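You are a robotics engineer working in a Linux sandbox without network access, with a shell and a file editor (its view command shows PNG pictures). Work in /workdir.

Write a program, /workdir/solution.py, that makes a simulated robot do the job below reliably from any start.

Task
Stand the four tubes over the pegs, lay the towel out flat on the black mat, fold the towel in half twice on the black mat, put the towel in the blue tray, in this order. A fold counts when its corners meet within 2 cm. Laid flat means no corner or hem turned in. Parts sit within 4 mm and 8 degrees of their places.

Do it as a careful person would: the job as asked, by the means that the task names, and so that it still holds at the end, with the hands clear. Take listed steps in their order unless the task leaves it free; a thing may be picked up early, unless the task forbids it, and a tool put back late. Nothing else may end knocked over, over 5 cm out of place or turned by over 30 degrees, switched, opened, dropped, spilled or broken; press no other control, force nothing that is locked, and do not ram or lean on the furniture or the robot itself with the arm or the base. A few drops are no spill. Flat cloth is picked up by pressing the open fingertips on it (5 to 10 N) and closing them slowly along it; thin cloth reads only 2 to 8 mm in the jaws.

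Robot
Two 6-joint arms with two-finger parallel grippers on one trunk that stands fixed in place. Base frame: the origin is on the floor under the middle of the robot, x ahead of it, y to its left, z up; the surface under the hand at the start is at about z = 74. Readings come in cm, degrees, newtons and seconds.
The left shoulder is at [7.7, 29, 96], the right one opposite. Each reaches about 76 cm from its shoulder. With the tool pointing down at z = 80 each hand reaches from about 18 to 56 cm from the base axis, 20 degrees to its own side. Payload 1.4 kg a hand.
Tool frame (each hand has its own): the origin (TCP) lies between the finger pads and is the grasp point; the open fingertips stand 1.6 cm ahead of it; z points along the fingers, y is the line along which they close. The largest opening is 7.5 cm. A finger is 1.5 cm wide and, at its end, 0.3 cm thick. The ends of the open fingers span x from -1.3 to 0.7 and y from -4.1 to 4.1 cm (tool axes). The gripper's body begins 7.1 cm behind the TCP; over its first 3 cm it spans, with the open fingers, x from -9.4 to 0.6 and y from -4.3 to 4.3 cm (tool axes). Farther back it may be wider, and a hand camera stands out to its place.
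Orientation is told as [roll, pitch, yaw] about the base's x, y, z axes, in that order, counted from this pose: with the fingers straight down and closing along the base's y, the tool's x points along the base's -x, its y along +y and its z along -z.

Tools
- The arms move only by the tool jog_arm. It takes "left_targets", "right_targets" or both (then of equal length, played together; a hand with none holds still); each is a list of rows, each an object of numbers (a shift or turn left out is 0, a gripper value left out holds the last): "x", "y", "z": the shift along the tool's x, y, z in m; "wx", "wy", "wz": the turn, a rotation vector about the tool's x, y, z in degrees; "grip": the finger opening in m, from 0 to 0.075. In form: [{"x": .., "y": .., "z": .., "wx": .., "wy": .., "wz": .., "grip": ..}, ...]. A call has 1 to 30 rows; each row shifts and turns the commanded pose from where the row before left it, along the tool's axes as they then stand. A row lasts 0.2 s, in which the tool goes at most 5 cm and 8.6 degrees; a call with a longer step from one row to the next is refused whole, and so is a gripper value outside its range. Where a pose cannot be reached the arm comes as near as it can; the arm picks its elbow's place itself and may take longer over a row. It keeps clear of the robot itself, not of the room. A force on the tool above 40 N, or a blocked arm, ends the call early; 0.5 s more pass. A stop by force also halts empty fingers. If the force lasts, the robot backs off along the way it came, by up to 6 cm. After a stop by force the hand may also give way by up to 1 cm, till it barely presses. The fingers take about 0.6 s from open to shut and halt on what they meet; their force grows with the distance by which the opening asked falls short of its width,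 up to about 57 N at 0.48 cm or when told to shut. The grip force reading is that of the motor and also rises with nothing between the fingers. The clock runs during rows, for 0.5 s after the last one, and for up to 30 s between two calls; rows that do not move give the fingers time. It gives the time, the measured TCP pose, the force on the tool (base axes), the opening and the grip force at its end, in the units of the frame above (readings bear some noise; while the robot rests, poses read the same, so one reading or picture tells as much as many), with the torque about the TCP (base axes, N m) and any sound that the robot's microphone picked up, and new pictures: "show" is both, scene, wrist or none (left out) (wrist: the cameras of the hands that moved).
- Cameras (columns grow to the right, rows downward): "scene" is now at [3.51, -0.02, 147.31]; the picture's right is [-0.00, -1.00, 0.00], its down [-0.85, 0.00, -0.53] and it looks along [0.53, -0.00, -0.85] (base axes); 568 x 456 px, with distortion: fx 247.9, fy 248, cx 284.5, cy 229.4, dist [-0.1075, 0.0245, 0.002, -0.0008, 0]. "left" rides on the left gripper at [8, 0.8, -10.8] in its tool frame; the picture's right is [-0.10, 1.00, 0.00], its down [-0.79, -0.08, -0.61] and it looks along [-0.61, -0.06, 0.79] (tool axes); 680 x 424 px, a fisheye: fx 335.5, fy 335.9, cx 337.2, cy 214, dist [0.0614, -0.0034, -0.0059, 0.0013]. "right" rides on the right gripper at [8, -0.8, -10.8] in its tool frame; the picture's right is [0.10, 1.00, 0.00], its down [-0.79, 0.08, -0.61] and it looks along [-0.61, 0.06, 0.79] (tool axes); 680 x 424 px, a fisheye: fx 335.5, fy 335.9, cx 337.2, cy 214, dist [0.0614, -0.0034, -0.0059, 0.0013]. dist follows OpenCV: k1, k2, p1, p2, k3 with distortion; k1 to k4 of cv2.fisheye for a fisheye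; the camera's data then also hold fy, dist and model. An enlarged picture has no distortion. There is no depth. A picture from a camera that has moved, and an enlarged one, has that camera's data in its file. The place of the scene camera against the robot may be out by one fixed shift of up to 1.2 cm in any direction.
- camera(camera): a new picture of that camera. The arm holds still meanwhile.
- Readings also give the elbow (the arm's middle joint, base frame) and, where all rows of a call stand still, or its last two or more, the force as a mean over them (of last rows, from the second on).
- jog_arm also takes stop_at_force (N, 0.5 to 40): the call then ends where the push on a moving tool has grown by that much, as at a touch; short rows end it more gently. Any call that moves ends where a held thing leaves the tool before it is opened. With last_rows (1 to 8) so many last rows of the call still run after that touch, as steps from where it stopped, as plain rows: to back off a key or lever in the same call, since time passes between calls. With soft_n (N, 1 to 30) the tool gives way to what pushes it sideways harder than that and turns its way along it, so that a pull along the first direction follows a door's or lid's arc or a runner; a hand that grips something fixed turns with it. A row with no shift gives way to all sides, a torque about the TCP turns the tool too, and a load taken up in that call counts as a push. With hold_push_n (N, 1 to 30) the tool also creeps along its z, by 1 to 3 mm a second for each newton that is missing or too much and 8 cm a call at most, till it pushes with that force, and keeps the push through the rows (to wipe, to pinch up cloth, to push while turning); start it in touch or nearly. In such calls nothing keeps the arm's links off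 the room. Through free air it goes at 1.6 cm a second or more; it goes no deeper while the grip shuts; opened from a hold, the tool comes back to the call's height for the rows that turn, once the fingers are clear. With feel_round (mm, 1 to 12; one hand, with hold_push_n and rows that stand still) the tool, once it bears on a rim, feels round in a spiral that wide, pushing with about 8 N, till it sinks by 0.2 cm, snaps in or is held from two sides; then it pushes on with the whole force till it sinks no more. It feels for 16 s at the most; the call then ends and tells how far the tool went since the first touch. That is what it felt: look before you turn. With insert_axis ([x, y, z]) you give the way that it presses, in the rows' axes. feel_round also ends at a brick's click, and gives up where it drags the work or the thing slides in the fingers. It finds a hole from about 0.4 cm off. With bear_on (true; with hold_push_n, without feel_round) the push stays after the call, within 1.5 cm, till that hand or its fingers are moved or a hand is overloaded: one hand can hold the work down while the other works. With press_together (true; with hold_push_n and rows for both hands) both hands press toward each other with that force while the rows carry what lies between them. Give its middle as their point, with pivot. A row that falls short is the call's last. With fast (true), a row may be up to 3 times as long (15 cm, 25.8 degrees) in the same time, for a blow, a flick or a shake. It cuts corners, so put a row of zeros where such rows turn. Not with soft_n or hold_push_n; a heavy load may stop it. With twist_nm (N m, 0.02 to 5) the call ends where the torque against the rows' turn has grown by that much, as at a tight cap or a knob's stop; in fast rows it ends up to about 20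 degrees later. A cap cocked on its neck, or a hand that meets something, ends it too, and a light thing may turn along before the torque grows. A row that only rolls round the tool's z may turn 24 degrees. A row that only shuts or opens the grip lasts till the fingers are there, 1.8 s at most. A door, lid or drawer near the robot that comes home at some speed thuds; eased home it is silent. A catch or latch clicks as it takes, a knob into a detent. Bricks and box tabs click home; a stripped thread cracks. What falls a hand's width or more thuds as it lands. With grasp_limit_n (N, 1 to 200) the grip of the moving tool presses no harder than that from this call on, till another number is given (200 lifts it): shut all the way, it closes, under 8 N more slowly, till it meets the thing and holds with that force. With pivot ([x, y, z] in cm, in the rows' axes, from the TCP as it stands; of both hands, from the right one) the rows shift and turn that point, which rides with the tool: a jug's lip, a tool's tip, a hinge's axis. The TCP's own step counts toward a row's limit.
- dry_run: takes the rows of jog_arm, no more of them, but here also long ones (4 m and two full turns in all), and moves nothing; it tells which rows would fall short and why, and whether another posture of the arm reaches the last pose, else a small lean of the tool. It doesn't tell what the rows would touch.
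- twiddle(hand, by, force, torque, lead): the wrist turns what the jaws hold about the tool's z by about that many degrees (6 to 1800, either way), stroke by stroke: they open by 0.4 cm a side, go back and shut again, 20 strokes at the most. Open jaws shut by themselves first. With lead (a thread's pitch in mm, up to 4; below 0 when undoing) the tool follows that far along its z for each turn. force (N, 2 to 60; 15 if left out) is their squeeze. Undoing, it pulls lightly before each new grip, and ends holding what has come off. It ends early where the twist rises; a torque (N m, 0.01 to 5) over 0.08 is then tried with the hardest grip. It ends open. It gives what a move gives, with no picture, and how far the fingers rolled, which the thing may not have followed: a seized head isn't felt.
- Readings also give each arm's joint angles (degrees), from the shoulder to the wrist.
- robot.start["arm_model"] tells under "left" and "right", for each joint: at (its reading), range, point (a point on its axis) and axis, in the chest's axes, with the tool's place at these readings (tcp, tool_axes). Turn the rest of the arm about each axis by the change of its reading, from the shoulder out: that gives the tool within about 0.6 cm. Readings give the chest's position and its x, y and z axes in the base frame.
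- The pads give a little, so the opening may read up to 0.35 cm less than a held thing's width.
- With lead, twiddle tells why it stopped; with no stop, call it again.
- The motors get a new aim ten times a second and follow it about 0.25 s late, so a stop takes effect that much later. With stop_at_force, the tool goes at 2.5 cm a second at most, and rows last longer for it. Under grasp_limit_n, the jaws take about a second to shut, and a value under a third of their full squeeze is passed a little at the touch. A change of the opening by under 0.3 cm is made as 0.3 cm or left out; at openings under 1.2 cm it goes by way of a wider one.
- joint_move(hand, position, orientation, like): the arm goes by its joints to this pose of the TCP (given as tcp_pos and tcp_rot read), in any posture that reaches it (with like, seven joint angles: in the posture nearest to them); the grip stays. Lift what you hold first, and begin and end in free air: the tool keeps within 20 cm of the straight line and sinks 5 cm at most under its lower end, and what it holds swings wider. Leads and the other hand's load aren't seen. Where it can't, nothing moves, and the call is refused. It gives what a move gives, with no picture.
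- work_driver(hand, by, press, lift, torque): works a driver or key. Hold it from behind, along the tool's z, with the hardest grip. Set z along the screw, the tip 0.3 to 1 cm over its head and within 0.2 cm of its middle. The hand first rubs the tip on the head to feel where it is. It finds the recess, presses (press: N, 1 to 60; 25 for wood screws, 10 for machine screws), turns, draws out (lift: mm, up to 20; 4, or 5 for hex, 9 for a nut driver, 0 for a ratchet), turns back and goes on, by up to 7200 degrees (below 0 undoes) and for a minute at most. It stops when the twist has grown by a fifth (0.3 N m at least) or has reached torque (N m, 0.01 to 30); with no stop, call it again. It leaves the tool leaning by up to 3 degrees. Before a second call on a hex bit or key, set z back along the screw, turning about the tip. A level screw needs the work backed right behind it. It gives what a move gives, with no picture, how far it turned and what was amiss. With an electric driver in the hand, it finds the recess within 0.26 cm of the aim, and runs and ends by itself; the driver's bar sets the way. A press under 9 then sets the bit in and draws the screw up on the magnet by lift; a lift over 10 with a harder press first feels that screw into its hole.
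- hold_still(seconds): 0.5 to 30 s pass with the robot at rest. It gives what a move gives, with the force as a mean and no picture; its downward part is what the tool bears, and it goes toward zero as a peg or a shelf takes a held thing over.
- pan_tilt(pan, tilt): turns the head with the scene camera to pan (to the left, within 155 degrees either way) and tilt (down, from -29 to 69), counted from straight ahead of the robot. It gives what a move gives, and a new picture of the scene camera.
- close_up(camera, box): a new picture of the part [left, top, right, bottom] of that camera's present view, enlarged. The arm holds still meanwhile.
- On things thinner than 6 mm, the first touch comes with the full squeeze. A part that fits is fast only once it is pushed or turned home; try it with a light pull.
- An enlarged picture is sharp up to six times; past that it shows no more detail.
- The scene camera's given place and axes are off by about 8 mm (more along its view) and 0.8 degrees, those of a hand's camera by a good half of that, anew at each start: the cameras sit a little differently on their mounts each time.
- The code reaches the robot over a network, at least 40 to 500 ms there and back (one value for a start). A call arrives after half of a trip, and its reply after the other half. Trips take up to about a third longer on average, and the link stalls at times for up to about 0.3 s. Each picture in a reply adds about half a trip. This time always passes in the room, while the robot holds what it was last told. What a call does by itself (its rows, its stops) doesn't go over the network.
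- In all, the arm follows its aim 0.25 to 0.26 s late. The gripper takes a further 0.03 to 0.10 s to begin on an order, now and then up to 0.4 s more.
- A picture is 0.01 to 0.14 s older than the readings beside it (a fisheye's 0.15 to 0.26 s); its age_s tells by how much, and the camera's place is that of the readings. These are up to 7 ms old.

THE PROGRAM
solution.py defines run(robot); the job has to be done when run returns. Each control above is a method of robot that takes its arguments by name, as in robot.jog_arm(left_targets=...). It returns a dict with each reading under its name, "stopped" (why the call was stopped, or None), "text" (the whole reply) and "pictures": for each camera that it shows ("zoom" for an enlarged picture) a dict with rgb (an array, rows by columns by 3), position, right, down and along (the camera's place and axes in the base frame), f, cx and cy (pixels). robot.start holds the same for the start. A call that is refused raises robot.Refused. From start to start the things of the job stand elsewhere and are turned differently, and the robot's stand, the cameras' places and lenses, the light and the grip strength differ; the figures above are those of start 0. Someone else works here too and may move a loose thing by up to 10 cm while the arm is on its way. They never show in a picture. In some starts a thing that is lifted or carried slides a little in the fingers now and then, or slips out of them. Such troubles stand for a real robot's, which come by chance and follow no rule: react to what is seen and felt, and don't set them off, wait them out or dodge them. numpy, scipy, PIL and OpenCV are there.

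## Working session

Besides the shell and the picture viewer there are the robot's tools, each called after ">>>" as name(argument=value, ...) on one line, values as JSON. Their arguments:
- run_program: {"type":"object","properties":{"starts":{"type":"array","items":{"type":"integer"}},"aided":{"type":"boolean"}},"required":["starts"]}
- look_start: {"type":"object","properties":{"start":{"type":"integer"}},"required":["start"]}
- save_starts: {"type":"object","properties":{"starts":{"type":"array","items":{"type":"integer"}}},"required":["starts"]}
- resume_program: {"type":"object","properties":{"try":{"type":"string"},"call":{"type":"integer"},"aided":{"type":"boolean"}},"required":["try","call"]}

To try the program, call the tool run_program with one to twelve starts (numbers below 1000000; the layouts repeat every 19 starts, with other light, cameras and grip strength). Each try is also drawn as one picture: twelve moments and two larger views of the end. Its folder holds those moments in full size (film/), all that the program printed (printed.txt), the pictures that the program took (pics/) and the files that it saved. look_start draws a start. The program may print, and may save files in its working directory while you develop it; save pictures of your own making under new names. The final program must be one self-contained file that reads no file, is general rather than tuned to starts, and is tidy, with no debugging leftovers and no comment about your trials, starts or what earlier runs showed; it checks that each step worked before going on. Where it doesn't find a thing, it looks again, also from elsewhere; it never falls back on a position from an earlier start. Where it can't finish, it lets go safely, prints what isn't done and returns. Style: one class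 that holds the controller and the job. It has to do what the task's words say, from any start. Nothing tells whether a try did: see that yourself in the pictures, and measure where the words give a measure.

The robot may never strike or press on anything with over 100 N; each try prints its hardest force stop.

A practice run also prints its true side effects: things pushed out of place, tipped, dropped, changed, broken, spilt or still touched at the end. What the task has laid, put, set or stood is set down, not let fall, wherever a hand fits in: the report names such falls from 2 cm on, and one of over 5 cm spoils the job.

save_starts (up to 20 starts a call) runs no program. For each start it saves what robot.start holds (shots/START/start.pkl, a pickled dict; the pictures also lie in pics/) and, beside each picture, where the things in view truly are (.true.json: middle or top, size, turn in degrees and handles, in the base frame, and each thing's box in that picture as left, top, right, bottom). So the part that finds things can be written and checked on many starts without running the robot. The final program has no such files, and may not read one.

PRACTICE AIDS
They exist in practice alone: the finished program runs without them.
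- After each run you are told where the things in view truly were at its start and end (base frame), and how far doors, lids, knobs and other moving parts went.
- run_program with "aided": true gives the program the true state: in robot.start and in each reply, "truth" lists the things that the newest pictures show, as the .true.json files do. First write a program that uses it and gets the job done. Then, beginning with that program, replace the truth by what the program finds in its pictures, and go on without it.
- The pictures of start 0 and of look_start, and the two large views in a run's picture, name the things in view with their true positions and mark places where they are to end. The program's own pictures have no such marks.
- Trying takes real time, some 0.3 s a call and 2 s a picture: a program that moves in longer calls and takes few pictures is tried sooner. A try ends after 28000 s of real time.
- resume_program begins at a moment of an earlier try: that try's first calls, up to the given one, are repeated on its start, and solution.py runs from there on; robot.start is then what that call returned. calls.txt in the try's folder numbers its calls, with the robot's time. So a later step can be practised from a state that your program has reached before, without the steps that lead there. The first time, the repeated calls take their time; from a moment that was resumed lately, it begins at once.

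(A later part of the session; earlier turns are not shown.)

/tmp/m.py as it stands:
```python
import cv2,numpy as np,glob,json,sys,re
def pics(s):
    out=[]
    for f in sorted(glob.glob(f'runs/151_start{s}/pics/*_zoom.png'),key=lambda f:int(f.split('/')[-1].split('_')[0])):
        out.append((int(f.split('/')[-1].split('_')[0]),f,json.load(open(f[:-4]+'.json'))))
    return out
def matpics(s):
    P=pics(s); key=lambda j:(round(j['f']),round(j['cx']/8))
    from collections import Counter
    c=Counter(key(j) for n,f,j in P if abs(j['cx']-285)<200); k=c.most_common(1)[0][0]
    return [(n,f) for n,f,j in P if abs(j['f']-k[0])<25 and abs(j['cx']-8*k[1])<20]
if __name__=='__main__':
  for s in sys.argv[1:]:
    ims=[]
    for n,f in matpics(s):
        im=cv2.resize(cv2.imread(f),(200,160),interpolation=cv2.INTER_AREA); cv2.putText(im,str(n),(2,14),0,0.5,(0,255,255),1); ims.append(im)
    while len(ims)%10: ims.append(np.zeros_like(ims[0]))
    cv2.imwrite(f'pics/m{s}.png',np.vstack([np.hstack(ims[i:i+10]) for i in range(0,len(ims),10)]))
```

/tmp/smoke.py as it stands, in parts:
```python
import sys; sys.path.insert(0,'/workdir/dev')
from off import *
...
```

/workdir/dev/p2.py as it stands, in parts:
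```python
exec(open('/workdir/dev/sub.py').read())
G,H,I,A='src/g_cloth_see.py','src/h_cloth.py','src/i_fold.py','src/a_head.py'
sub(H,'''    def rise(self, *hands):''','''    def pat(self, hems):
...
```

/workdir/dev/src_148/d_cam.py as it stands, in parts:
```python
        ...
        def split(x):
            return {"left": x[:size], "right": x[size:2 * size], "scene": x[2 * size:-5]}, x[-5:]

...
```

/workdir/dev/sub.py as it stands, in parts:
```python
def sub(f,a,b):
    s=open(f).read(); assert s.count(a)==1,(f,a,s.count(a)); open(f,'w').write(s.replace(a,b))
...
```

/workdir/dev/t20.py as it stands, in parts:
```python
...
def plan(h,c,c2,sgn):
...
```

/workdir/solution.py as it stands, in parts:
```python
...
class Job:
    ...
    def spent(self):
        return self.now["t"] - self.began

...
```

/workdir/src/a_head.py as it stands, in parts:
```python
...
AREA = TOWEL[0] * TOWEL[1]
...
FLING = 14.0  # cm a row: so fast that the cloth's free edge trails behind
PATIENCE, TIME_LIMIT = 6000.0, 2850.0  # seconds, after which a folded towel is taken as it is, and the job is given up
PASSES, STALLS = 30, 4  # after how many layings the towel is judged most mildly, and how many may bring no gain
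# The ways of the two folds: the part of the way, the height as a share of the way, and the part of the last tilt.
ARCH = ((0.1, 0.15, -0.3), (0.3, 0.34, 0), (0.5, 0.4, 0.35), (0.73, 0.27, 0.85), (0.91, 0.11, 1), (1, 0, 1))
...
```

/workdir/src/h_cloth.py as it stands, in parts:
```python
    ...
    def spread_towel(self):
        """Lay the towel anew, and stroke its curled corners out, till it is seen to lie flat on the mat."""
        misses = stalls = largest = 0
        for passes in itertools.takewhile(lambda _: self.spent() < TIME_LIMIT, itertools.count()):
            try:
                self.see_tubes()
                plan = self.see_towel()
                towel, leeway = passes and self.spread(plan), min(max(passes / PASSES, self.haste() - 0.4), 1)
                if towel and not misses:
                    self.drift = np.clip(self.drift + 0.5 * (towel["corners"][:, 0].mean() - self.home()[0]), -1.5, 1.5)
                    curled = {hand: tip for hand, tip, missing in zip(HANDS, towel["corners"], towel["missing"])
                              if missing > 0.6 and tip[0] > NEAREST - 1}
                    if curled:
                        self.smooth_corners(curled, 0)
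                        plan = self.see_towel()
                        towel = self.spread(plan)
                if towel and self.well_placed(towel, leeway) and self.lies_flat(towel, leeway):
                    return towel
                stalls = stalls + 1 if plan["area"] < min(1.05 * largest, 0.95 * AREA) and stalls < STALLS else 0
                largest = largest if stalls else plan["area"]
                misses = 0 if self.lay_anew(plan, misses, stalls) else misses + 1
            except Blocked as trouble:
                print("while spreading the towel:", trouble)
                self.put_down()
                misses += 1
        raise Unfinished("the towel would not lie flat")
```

View /workdir/pics/m211.png

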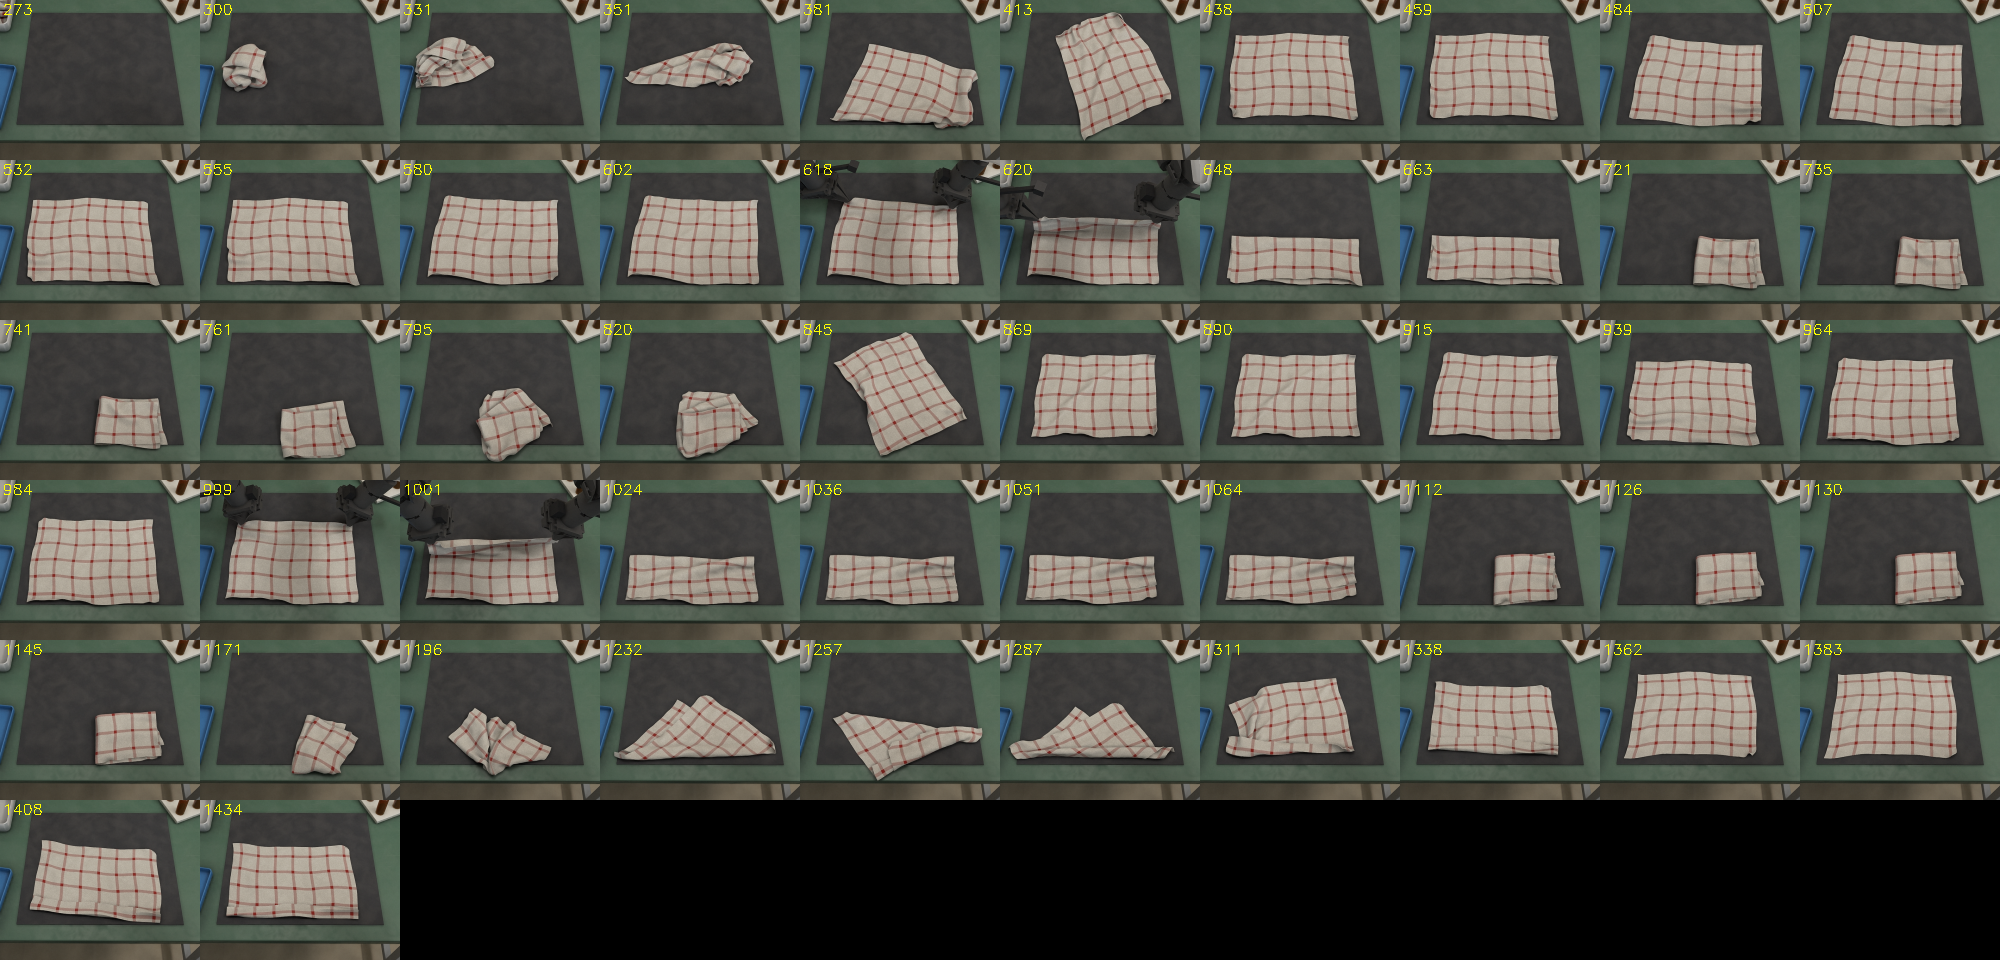

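View /workdir/pics/m212.png

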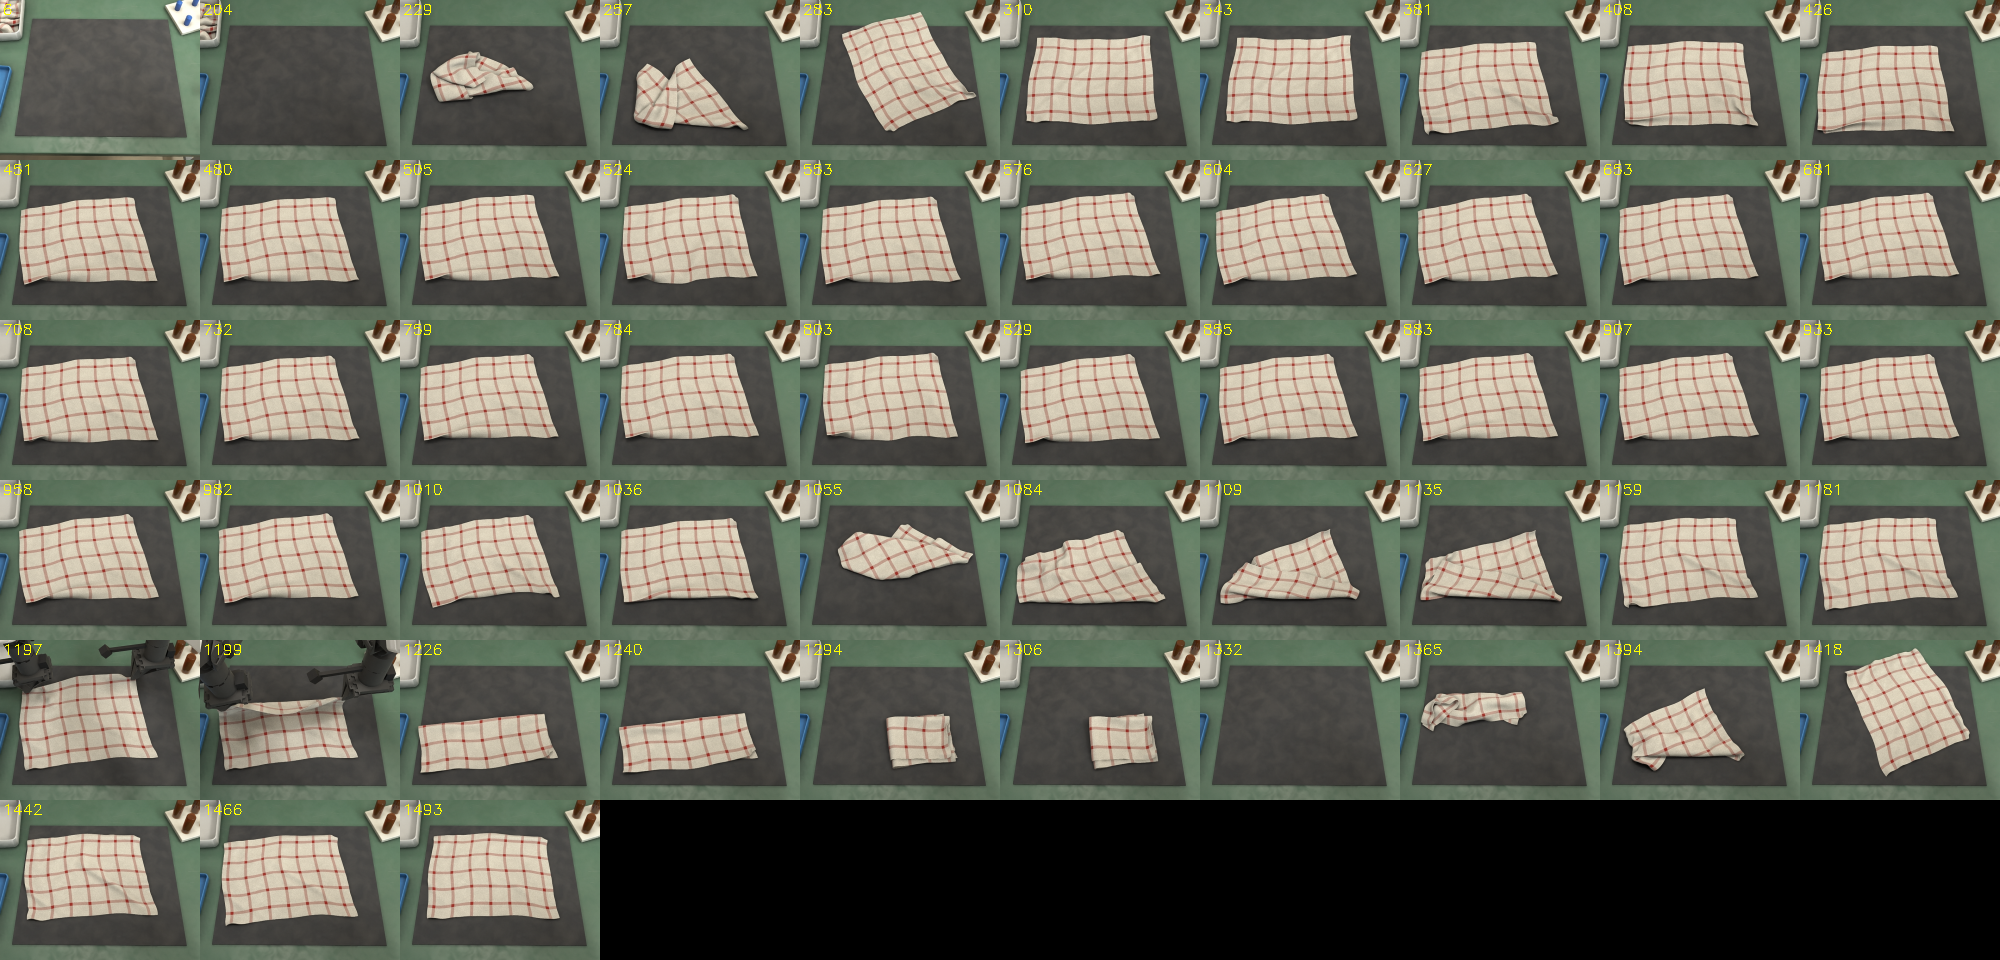

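View /workdir/pics/m218.png

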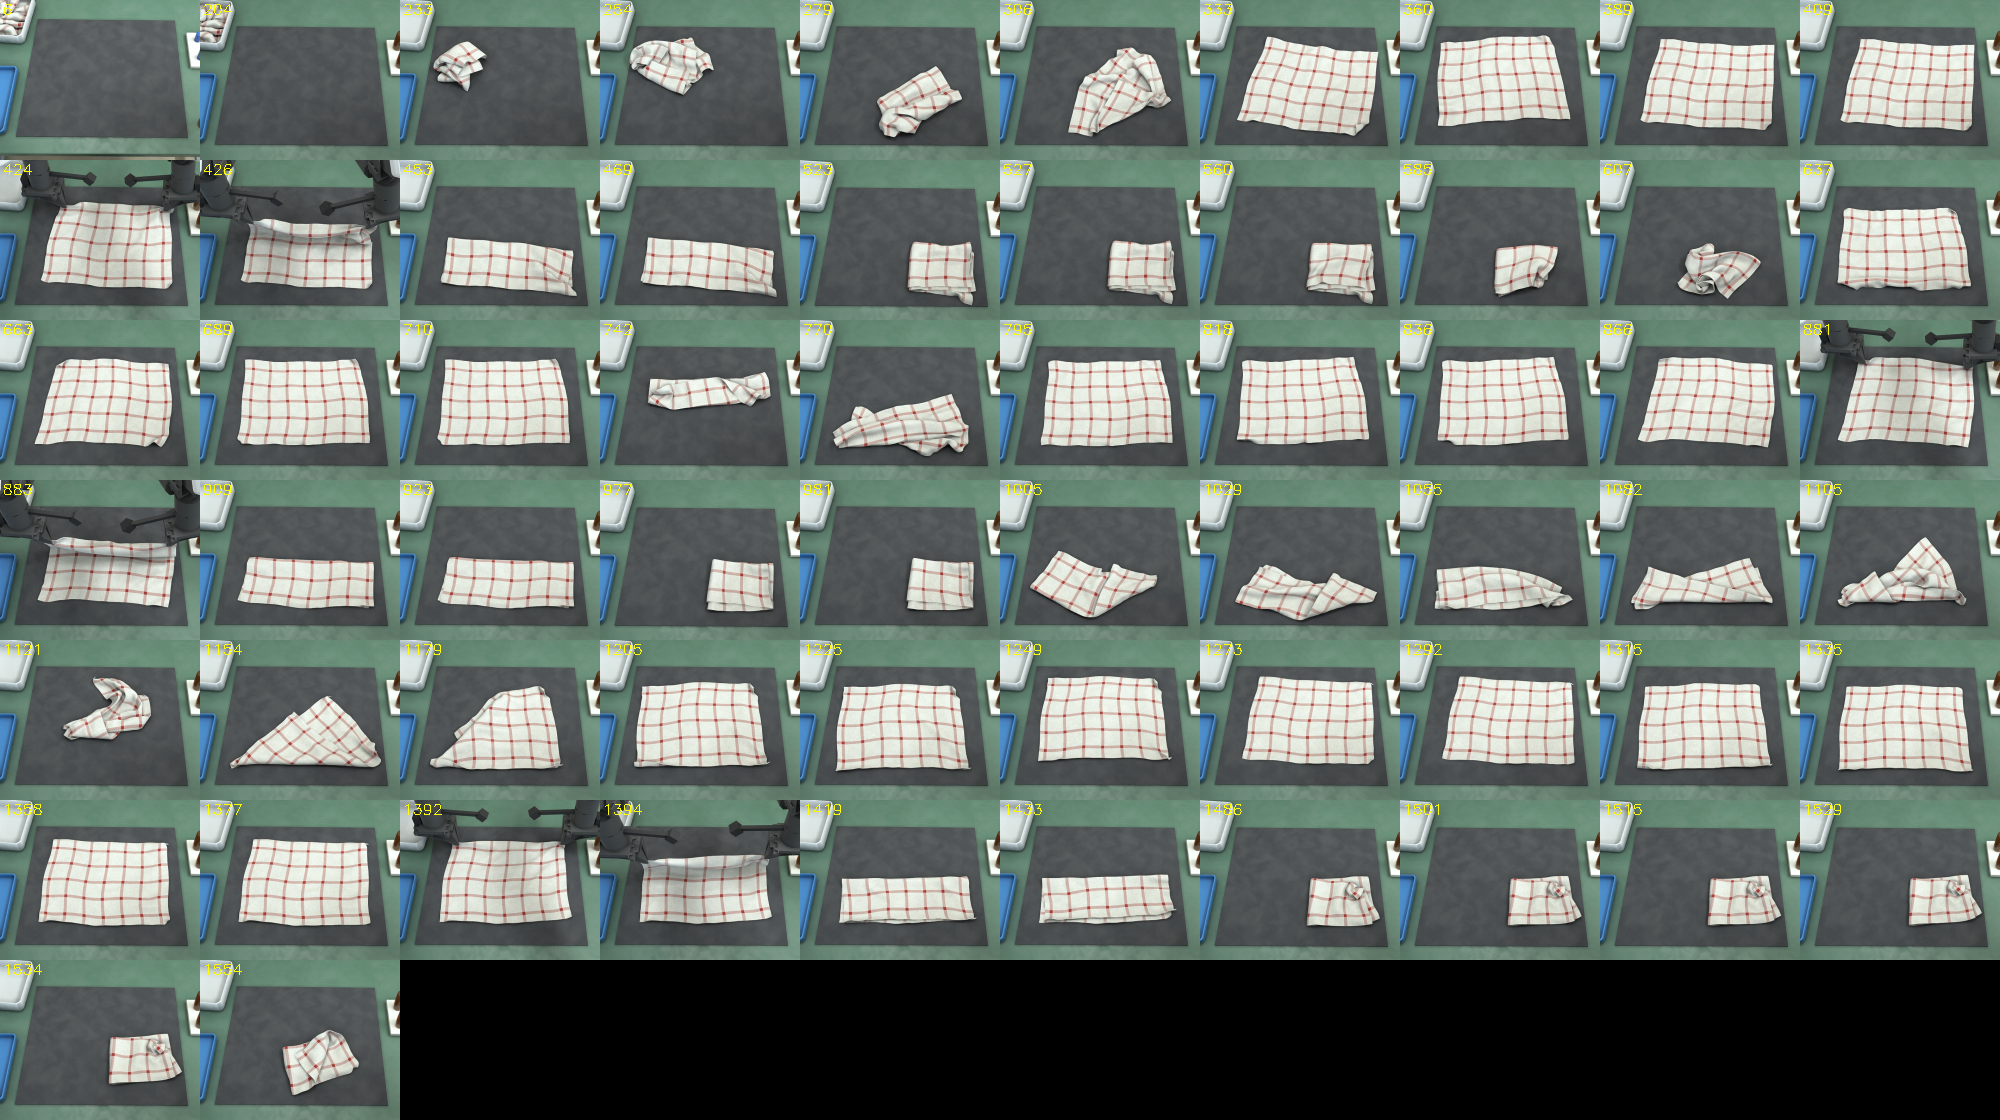

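```bash
cd /workdir && cat > /tmp/m2.py <<'EOF'
import sys; sys.path.insert(0,'/tmp')
from m import *
rows=[]
for s in (204,205,206,207,208,209,210):
    M=matpics(s); P=pics(s)
    T={int(l.split()[0]):l for l in open(f'runs/151_start{s}/calls.txt')}
    k=max(i for i in range(1,len(M)-1) if M[i+1][0]-M[i][0]==2)   # the two looks during the first fold
    after=M[k+2:]; jump=int(np.argmax(np.diff([n for n,f in after])>35))
    sel=[M[k-1],after[jump],after[-1],[p[:2] for p in P if p[0]>after[-1][0]][0]]
    row=[]
    for n,f in sel:
        im=cv2.resize(cv2.imread(f),(480,380),interpolation=cv2.INTER_AREA); cv2.putText(im,f'{s}:{n}',(2,18),0,0.6,(0,255,255),2); row.append(im)
    rows.append(np.hstack(row))
cv2.imwrite('pics/ma.png',np.vstack(rows[:4])); cv2.imwrite('pics/mb.png',np.vstack(rows[4:]))
EOF
python3 /tmp/m2.py
```

```text
(no output)
```

View /workdir/pics/ma.png

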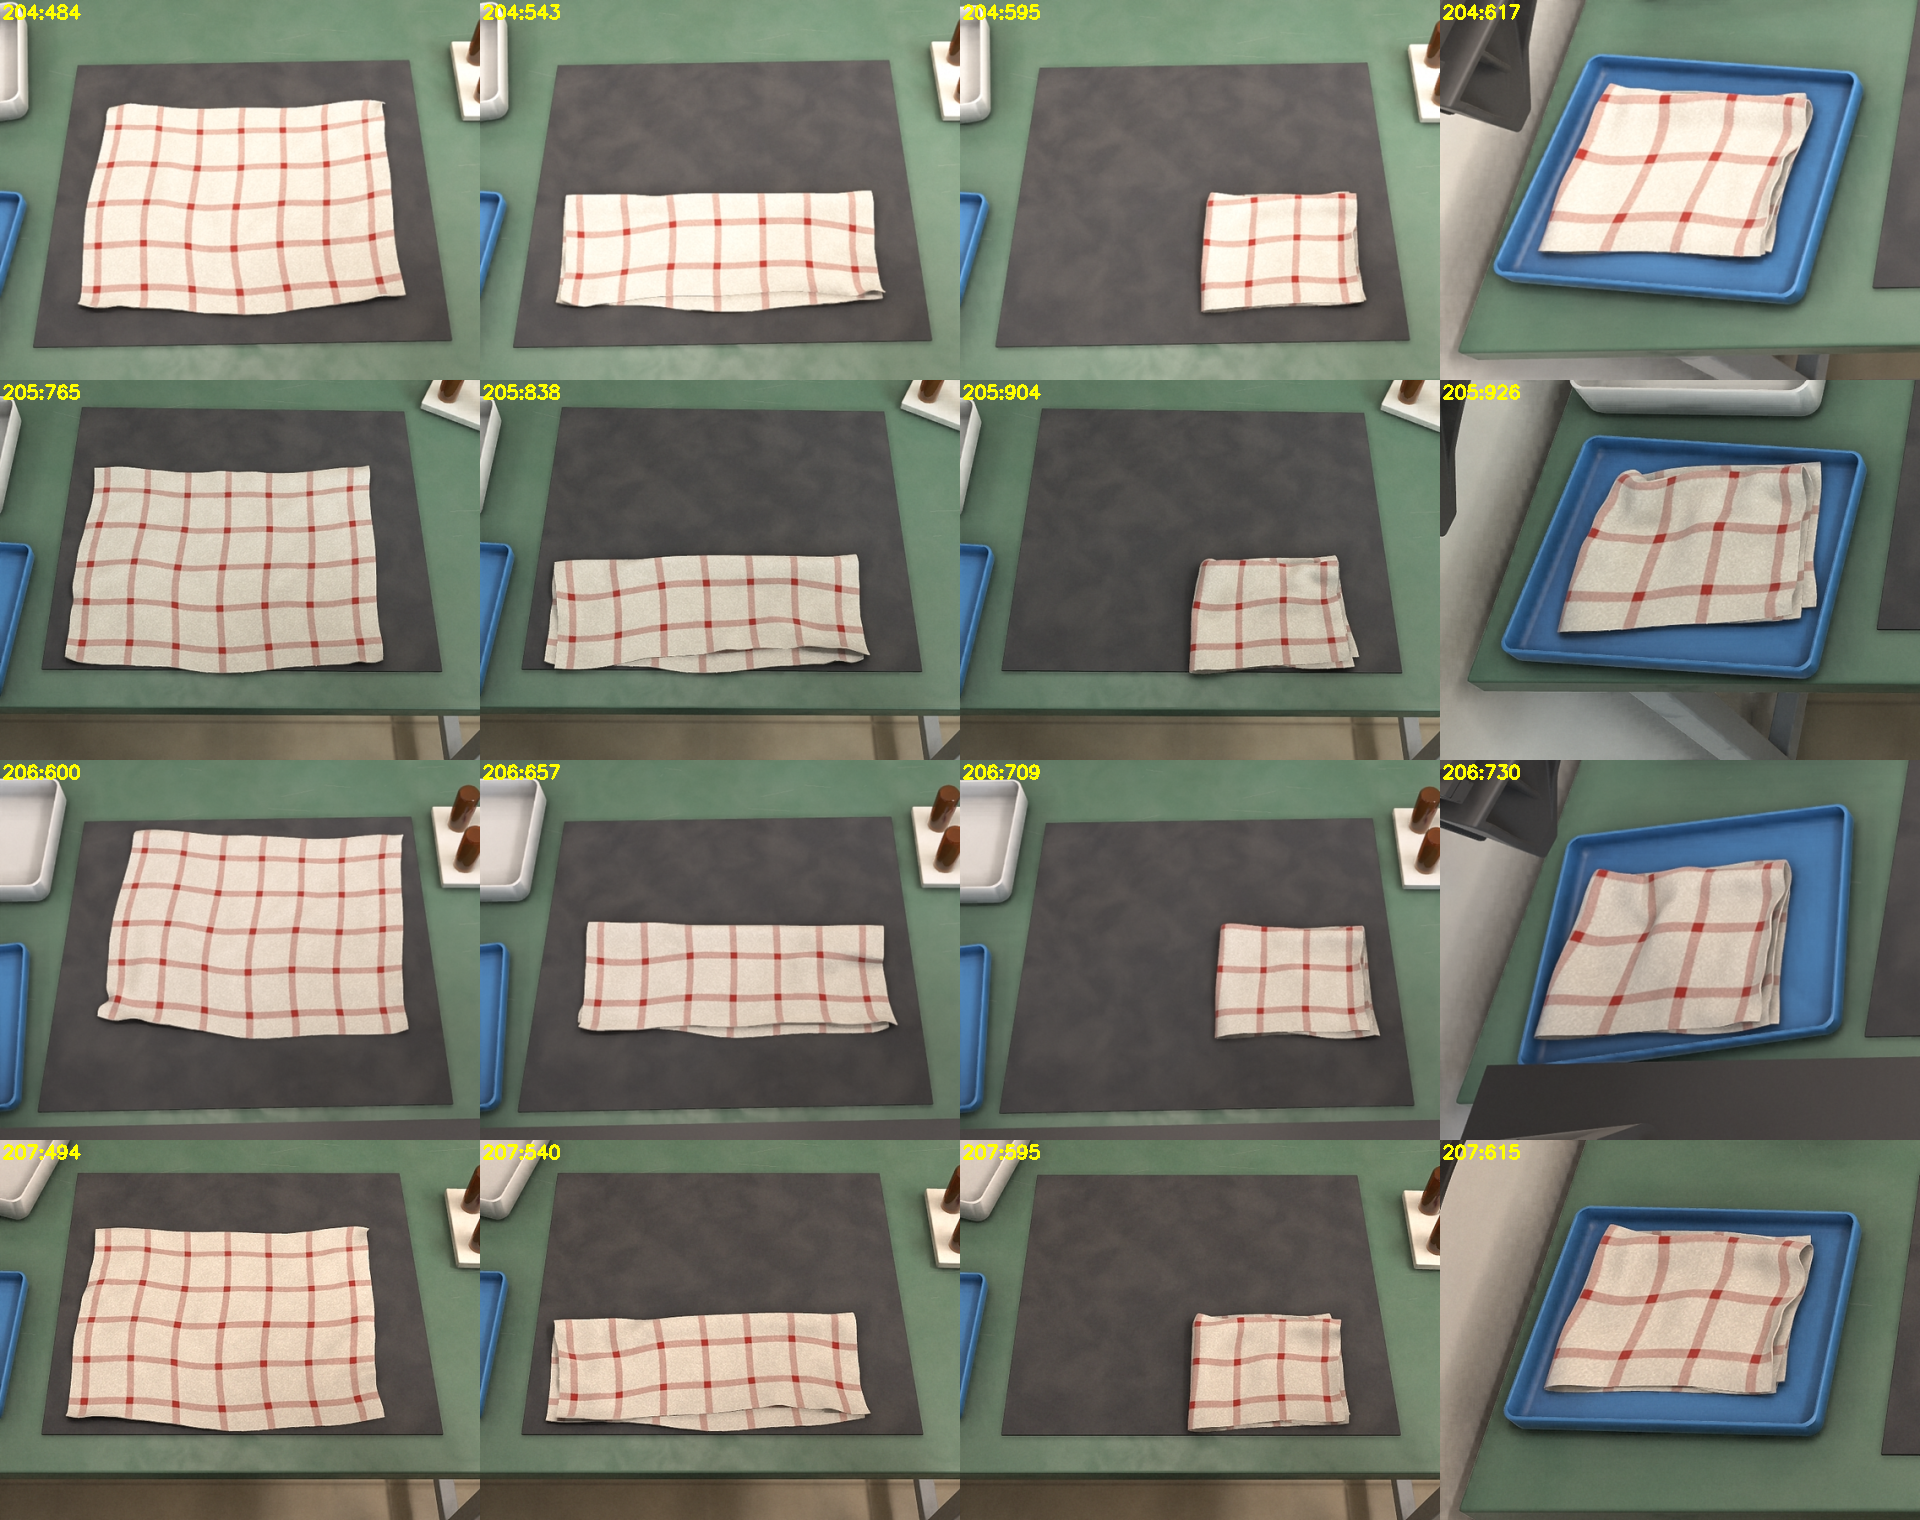

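View /workdir/pics/mb.png

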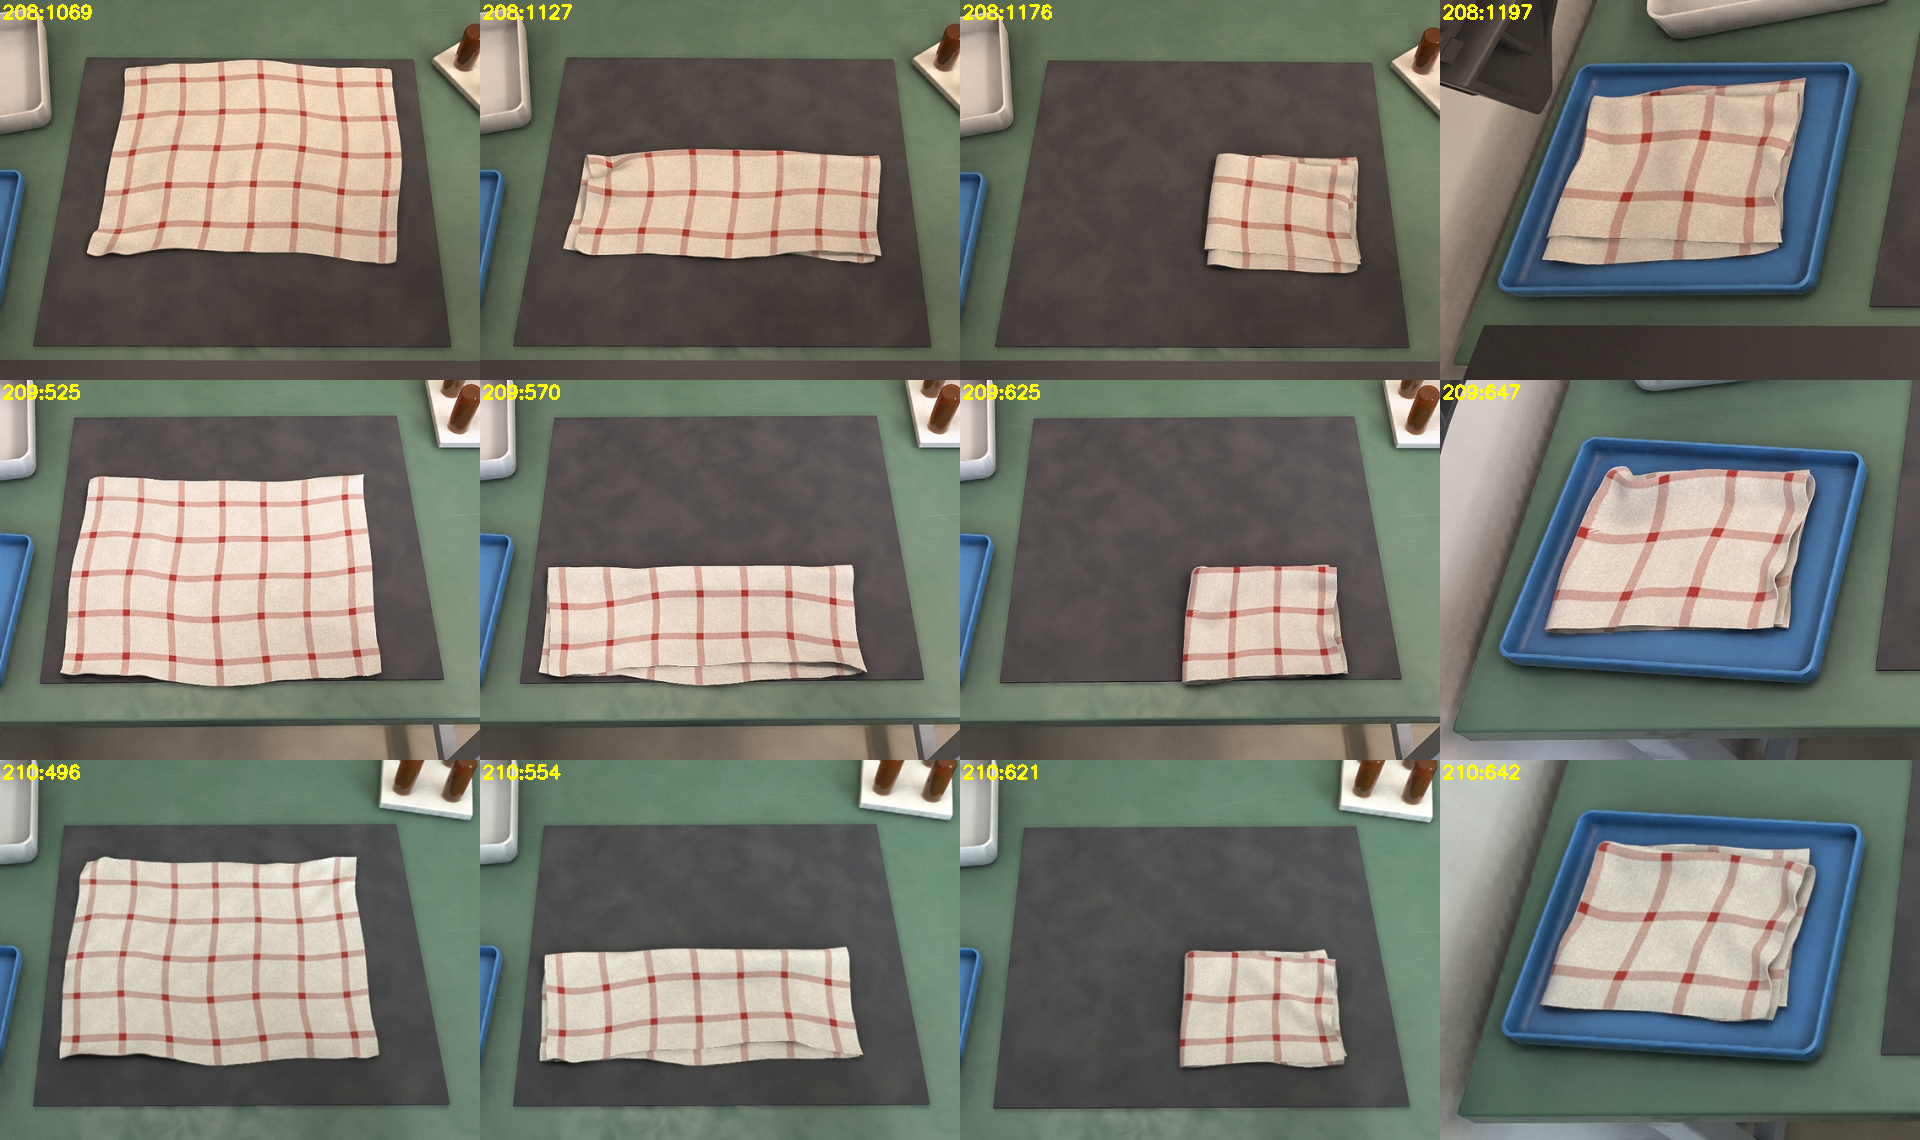

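```bash
cd /workdir && cp solution.py solution_run151.bak && cat > /tmp/ed.py <<'EOF'
import sys; sys.path.insert(0,'/workdir/dev')
from sub import *
f='src/a_head.py'
sub(f,'6000.0, 2850.0','6000.0, 7500.0')
sub(f,'''# The ways of the two folds''','''REPEATS = 8  # how often in a row the open towel may be laid in vain before it is taken by one corner
# The ways of the two folds''')
f='src/h_cloth.py'
sub(f,'misses = stalls = largest = 0','misses = stalls = repeats = largest = 0')
sub(f,'''                largest = largest if stalls else plan["area"]
''','''                largest = largest if stalls else plan["area"]
                repeats = repeats + 1 if plan["area"] > 0.9 * AREA else 0
                if repeats > REPEATS:  # taken the same way, it keeps landing with the same flaw
                    stalls = STALLS
''')
EOF
python3 /tmp/ed.py && cat src/*.py > solution.py && diff solution_run151.bak solution.py; cat > /tmp/t.py <<'EOF'
exec(open('/workdir/solution.py').read())
class R: start={'t':0.0}
class F(Job):
    def see_tubes(s): pass
    def see_towel(s,z=0): s.now['t']+=40; return dict(area=s.areas.pop(0)*AREA)
    def spread(s,plan): return None if s.areas else dict(corners=np.full((4,3),43.),missing=np.zeros(4))
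    def well_placed(s,*a): return True
    def lies_flat(s,*a): return True
    def lay_anew(s,plan,misses,stalls): s.seen.append(stalls); return True
j=F(R()); j.mat=np.array([43,0,0,17.8,20.8]); j.seen=[]; j.areas=[.2,.4,.7]+[.97]*9+[.3,.5,.8,.97,.97,1]
j.spread_towel(); print(j.seen)
j.areas=[.97]*400; j.seen=[]
try: j.spread_towel()
except Unfinished as e: print(e, j.spent())
EOF
python3 /tmp/t.py; timeout 200 python3 /tmp/smoke.py 2>&1 | grep -v "^\[\|^look" | head; grep -n "open(\|truth\|pickle\|imwrite\|import \|print(" solution.py; awk 'length>135' solution.py | wc -l; grep -n -i "trial\|start [0-9]\|debug\|todo\|earlier run" solution.py; python3 -m py_compile solution.py; rm -rf __pycache__
```

```text
74c74
< PATIENCE, TIME_LIMIT = 6000.0, 2850.0  # seconds, after which a folded towel is taken as it is, and the job is given up
---
> PATIENCE, TIME_LIMIT = 6000.0, 7500.0  # seconds, after which a folded towel is taken as it is, and the job is given up
75a76
> REPEATS = 8  # how often in a row the open towel may be laid in vain before it is taken by one corner
1553c1554
<         misses = stalls = largest = 0
---
>         misses = stalls = repeats = largest = 0
1570a1572,1574
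>                 repeats = repeats + 1 if plan["area"] > 0.9 * AREA else 0
>                 if repeats > REPEATS:  # taken the same way, it keeps landing with the same flaw
>                     stalls = STALLS
[0, 0, 0, 0, 0, 0, 0, 0, 0, 0, 0, 4, 0, 0, 0, 0, 0]
the towel would not lie flat 7520.0
4
4
5:import contextlib
6:import itertools
8:import cv2
9:import numpy as np
10:from scipy import ndimage
11:from scipy.optimize import least_squares
12:from scipy.spatial.transform import Rotation
922:            print("with a tube:", trouble)
972:                print("with the tubes:", trouble)
1577:                print("while spreading the towel:", trouble)
1793:                print("beginning anew with the towel:", trouble)
1804:            print("done" if self.doubt is None else f"done, but {self.doubt}")
1807:            print(f"gave up: {trouble}; not done:", ", ".join(STEPS[self.done:] or STEPS[:1]))
0
```

```bash
cd /workdir && python3 - <<'EOF'
import ast,builtins,re
src=open('solution.py').read(); t=ast.parse(src)
job=[n for n in t.body if isinstance(n,ast.ClassDef) and n.name=='Job'][0]
meths={n.name for n in job.body if isinstance(n,ast.FunctionDef)}
used={n.attr for n in ast.walk(t) if isinstance(n,ast.Attribute)}
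print('unused methods',meths-used-{'__init__'})
stored={n.attr for n in ast.walk(t) if isinstance(n,ast.Attribute) and isinstance(n.ctx,ast.Store)}
print('unknown self attrs',{n.attr for n in ast.walk(t) if isinstance(n,ast.Attribute) and isinstance(n.value,ast.Name) and n.value.id=='self'}-meths-stored)
consts={n.id for s in t.body if isinstance(s,ast.Assign) for n in ast.walk(s) if isinstance(n,ast.Name) and isinstance(n.ctx,ast.Store)}
loads={n.id for n in ast.walk(t) if isinstance(n,ast.Name) and isinstance(n.ctx,ast.Load)}
print('unused consts',{c for c in consts-loads}); print('undefined consts',{n for n in loads if n.isupper()}-consts)
import itertools,numpy as np
C={204:[[27.5,32.0,75.0],[27.4,32.4,75.1],[27.1,32.5,75.5],[27.8,32.5,74.8]],205:[[31.6,24.0,74.6],[30.6,24.9,75.0],[30.8,25.4,75.2],[30.9,25.8,74.9]],206:[[20.9,30.6,74.9],[20.9,31.2,75.2],[20.9,31.7,75.8],[21.5,31.6,74.6]],207:[[35.3,26.9,75.1],[34.6,27.5,74.6],[34.4,27.7,75.3],[35.0,27.6,74.5]],208:[[24.4,31.4,75.3],[25.0,32.7,74.9],[25.5,31.8,74.9],[24.2,31.9,74.5]],209:[[33.0,25.9,74.8],[33.2,26.2,75.0],[32.7,26.7,75.8],[33.3,26.7,74.7]],210:[[28.3,21.4,74.9],[27.3,22.2,75.0],[27.2,22.4,75.8],[28.2,22.2,74.8]],193:[[29.6,26.6,75.0],[29.3,26.7,75.5],[28.7,27.6,76.8],[29.2,27.4,75.2]]}
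for s,c in C.items():
    c=np.array(c); d=c[:,None]-c; print(s,np.linalg.norm(d[...,:2],axis=-1).max().round(2),np.linalg.norm(d,axis=-1).max().round(2))
EOF
```

```text
unused methods set()
unknown self attrs set()
unused consts set()
undefined consts set()
204 0.7 0.99
205 1.93 1.95
206 1.17 1.42
207 1.2 1.22
208 1.43 1.49
209 0.85 1.32
210 1.49 1.74
193 1.35 2.25
```

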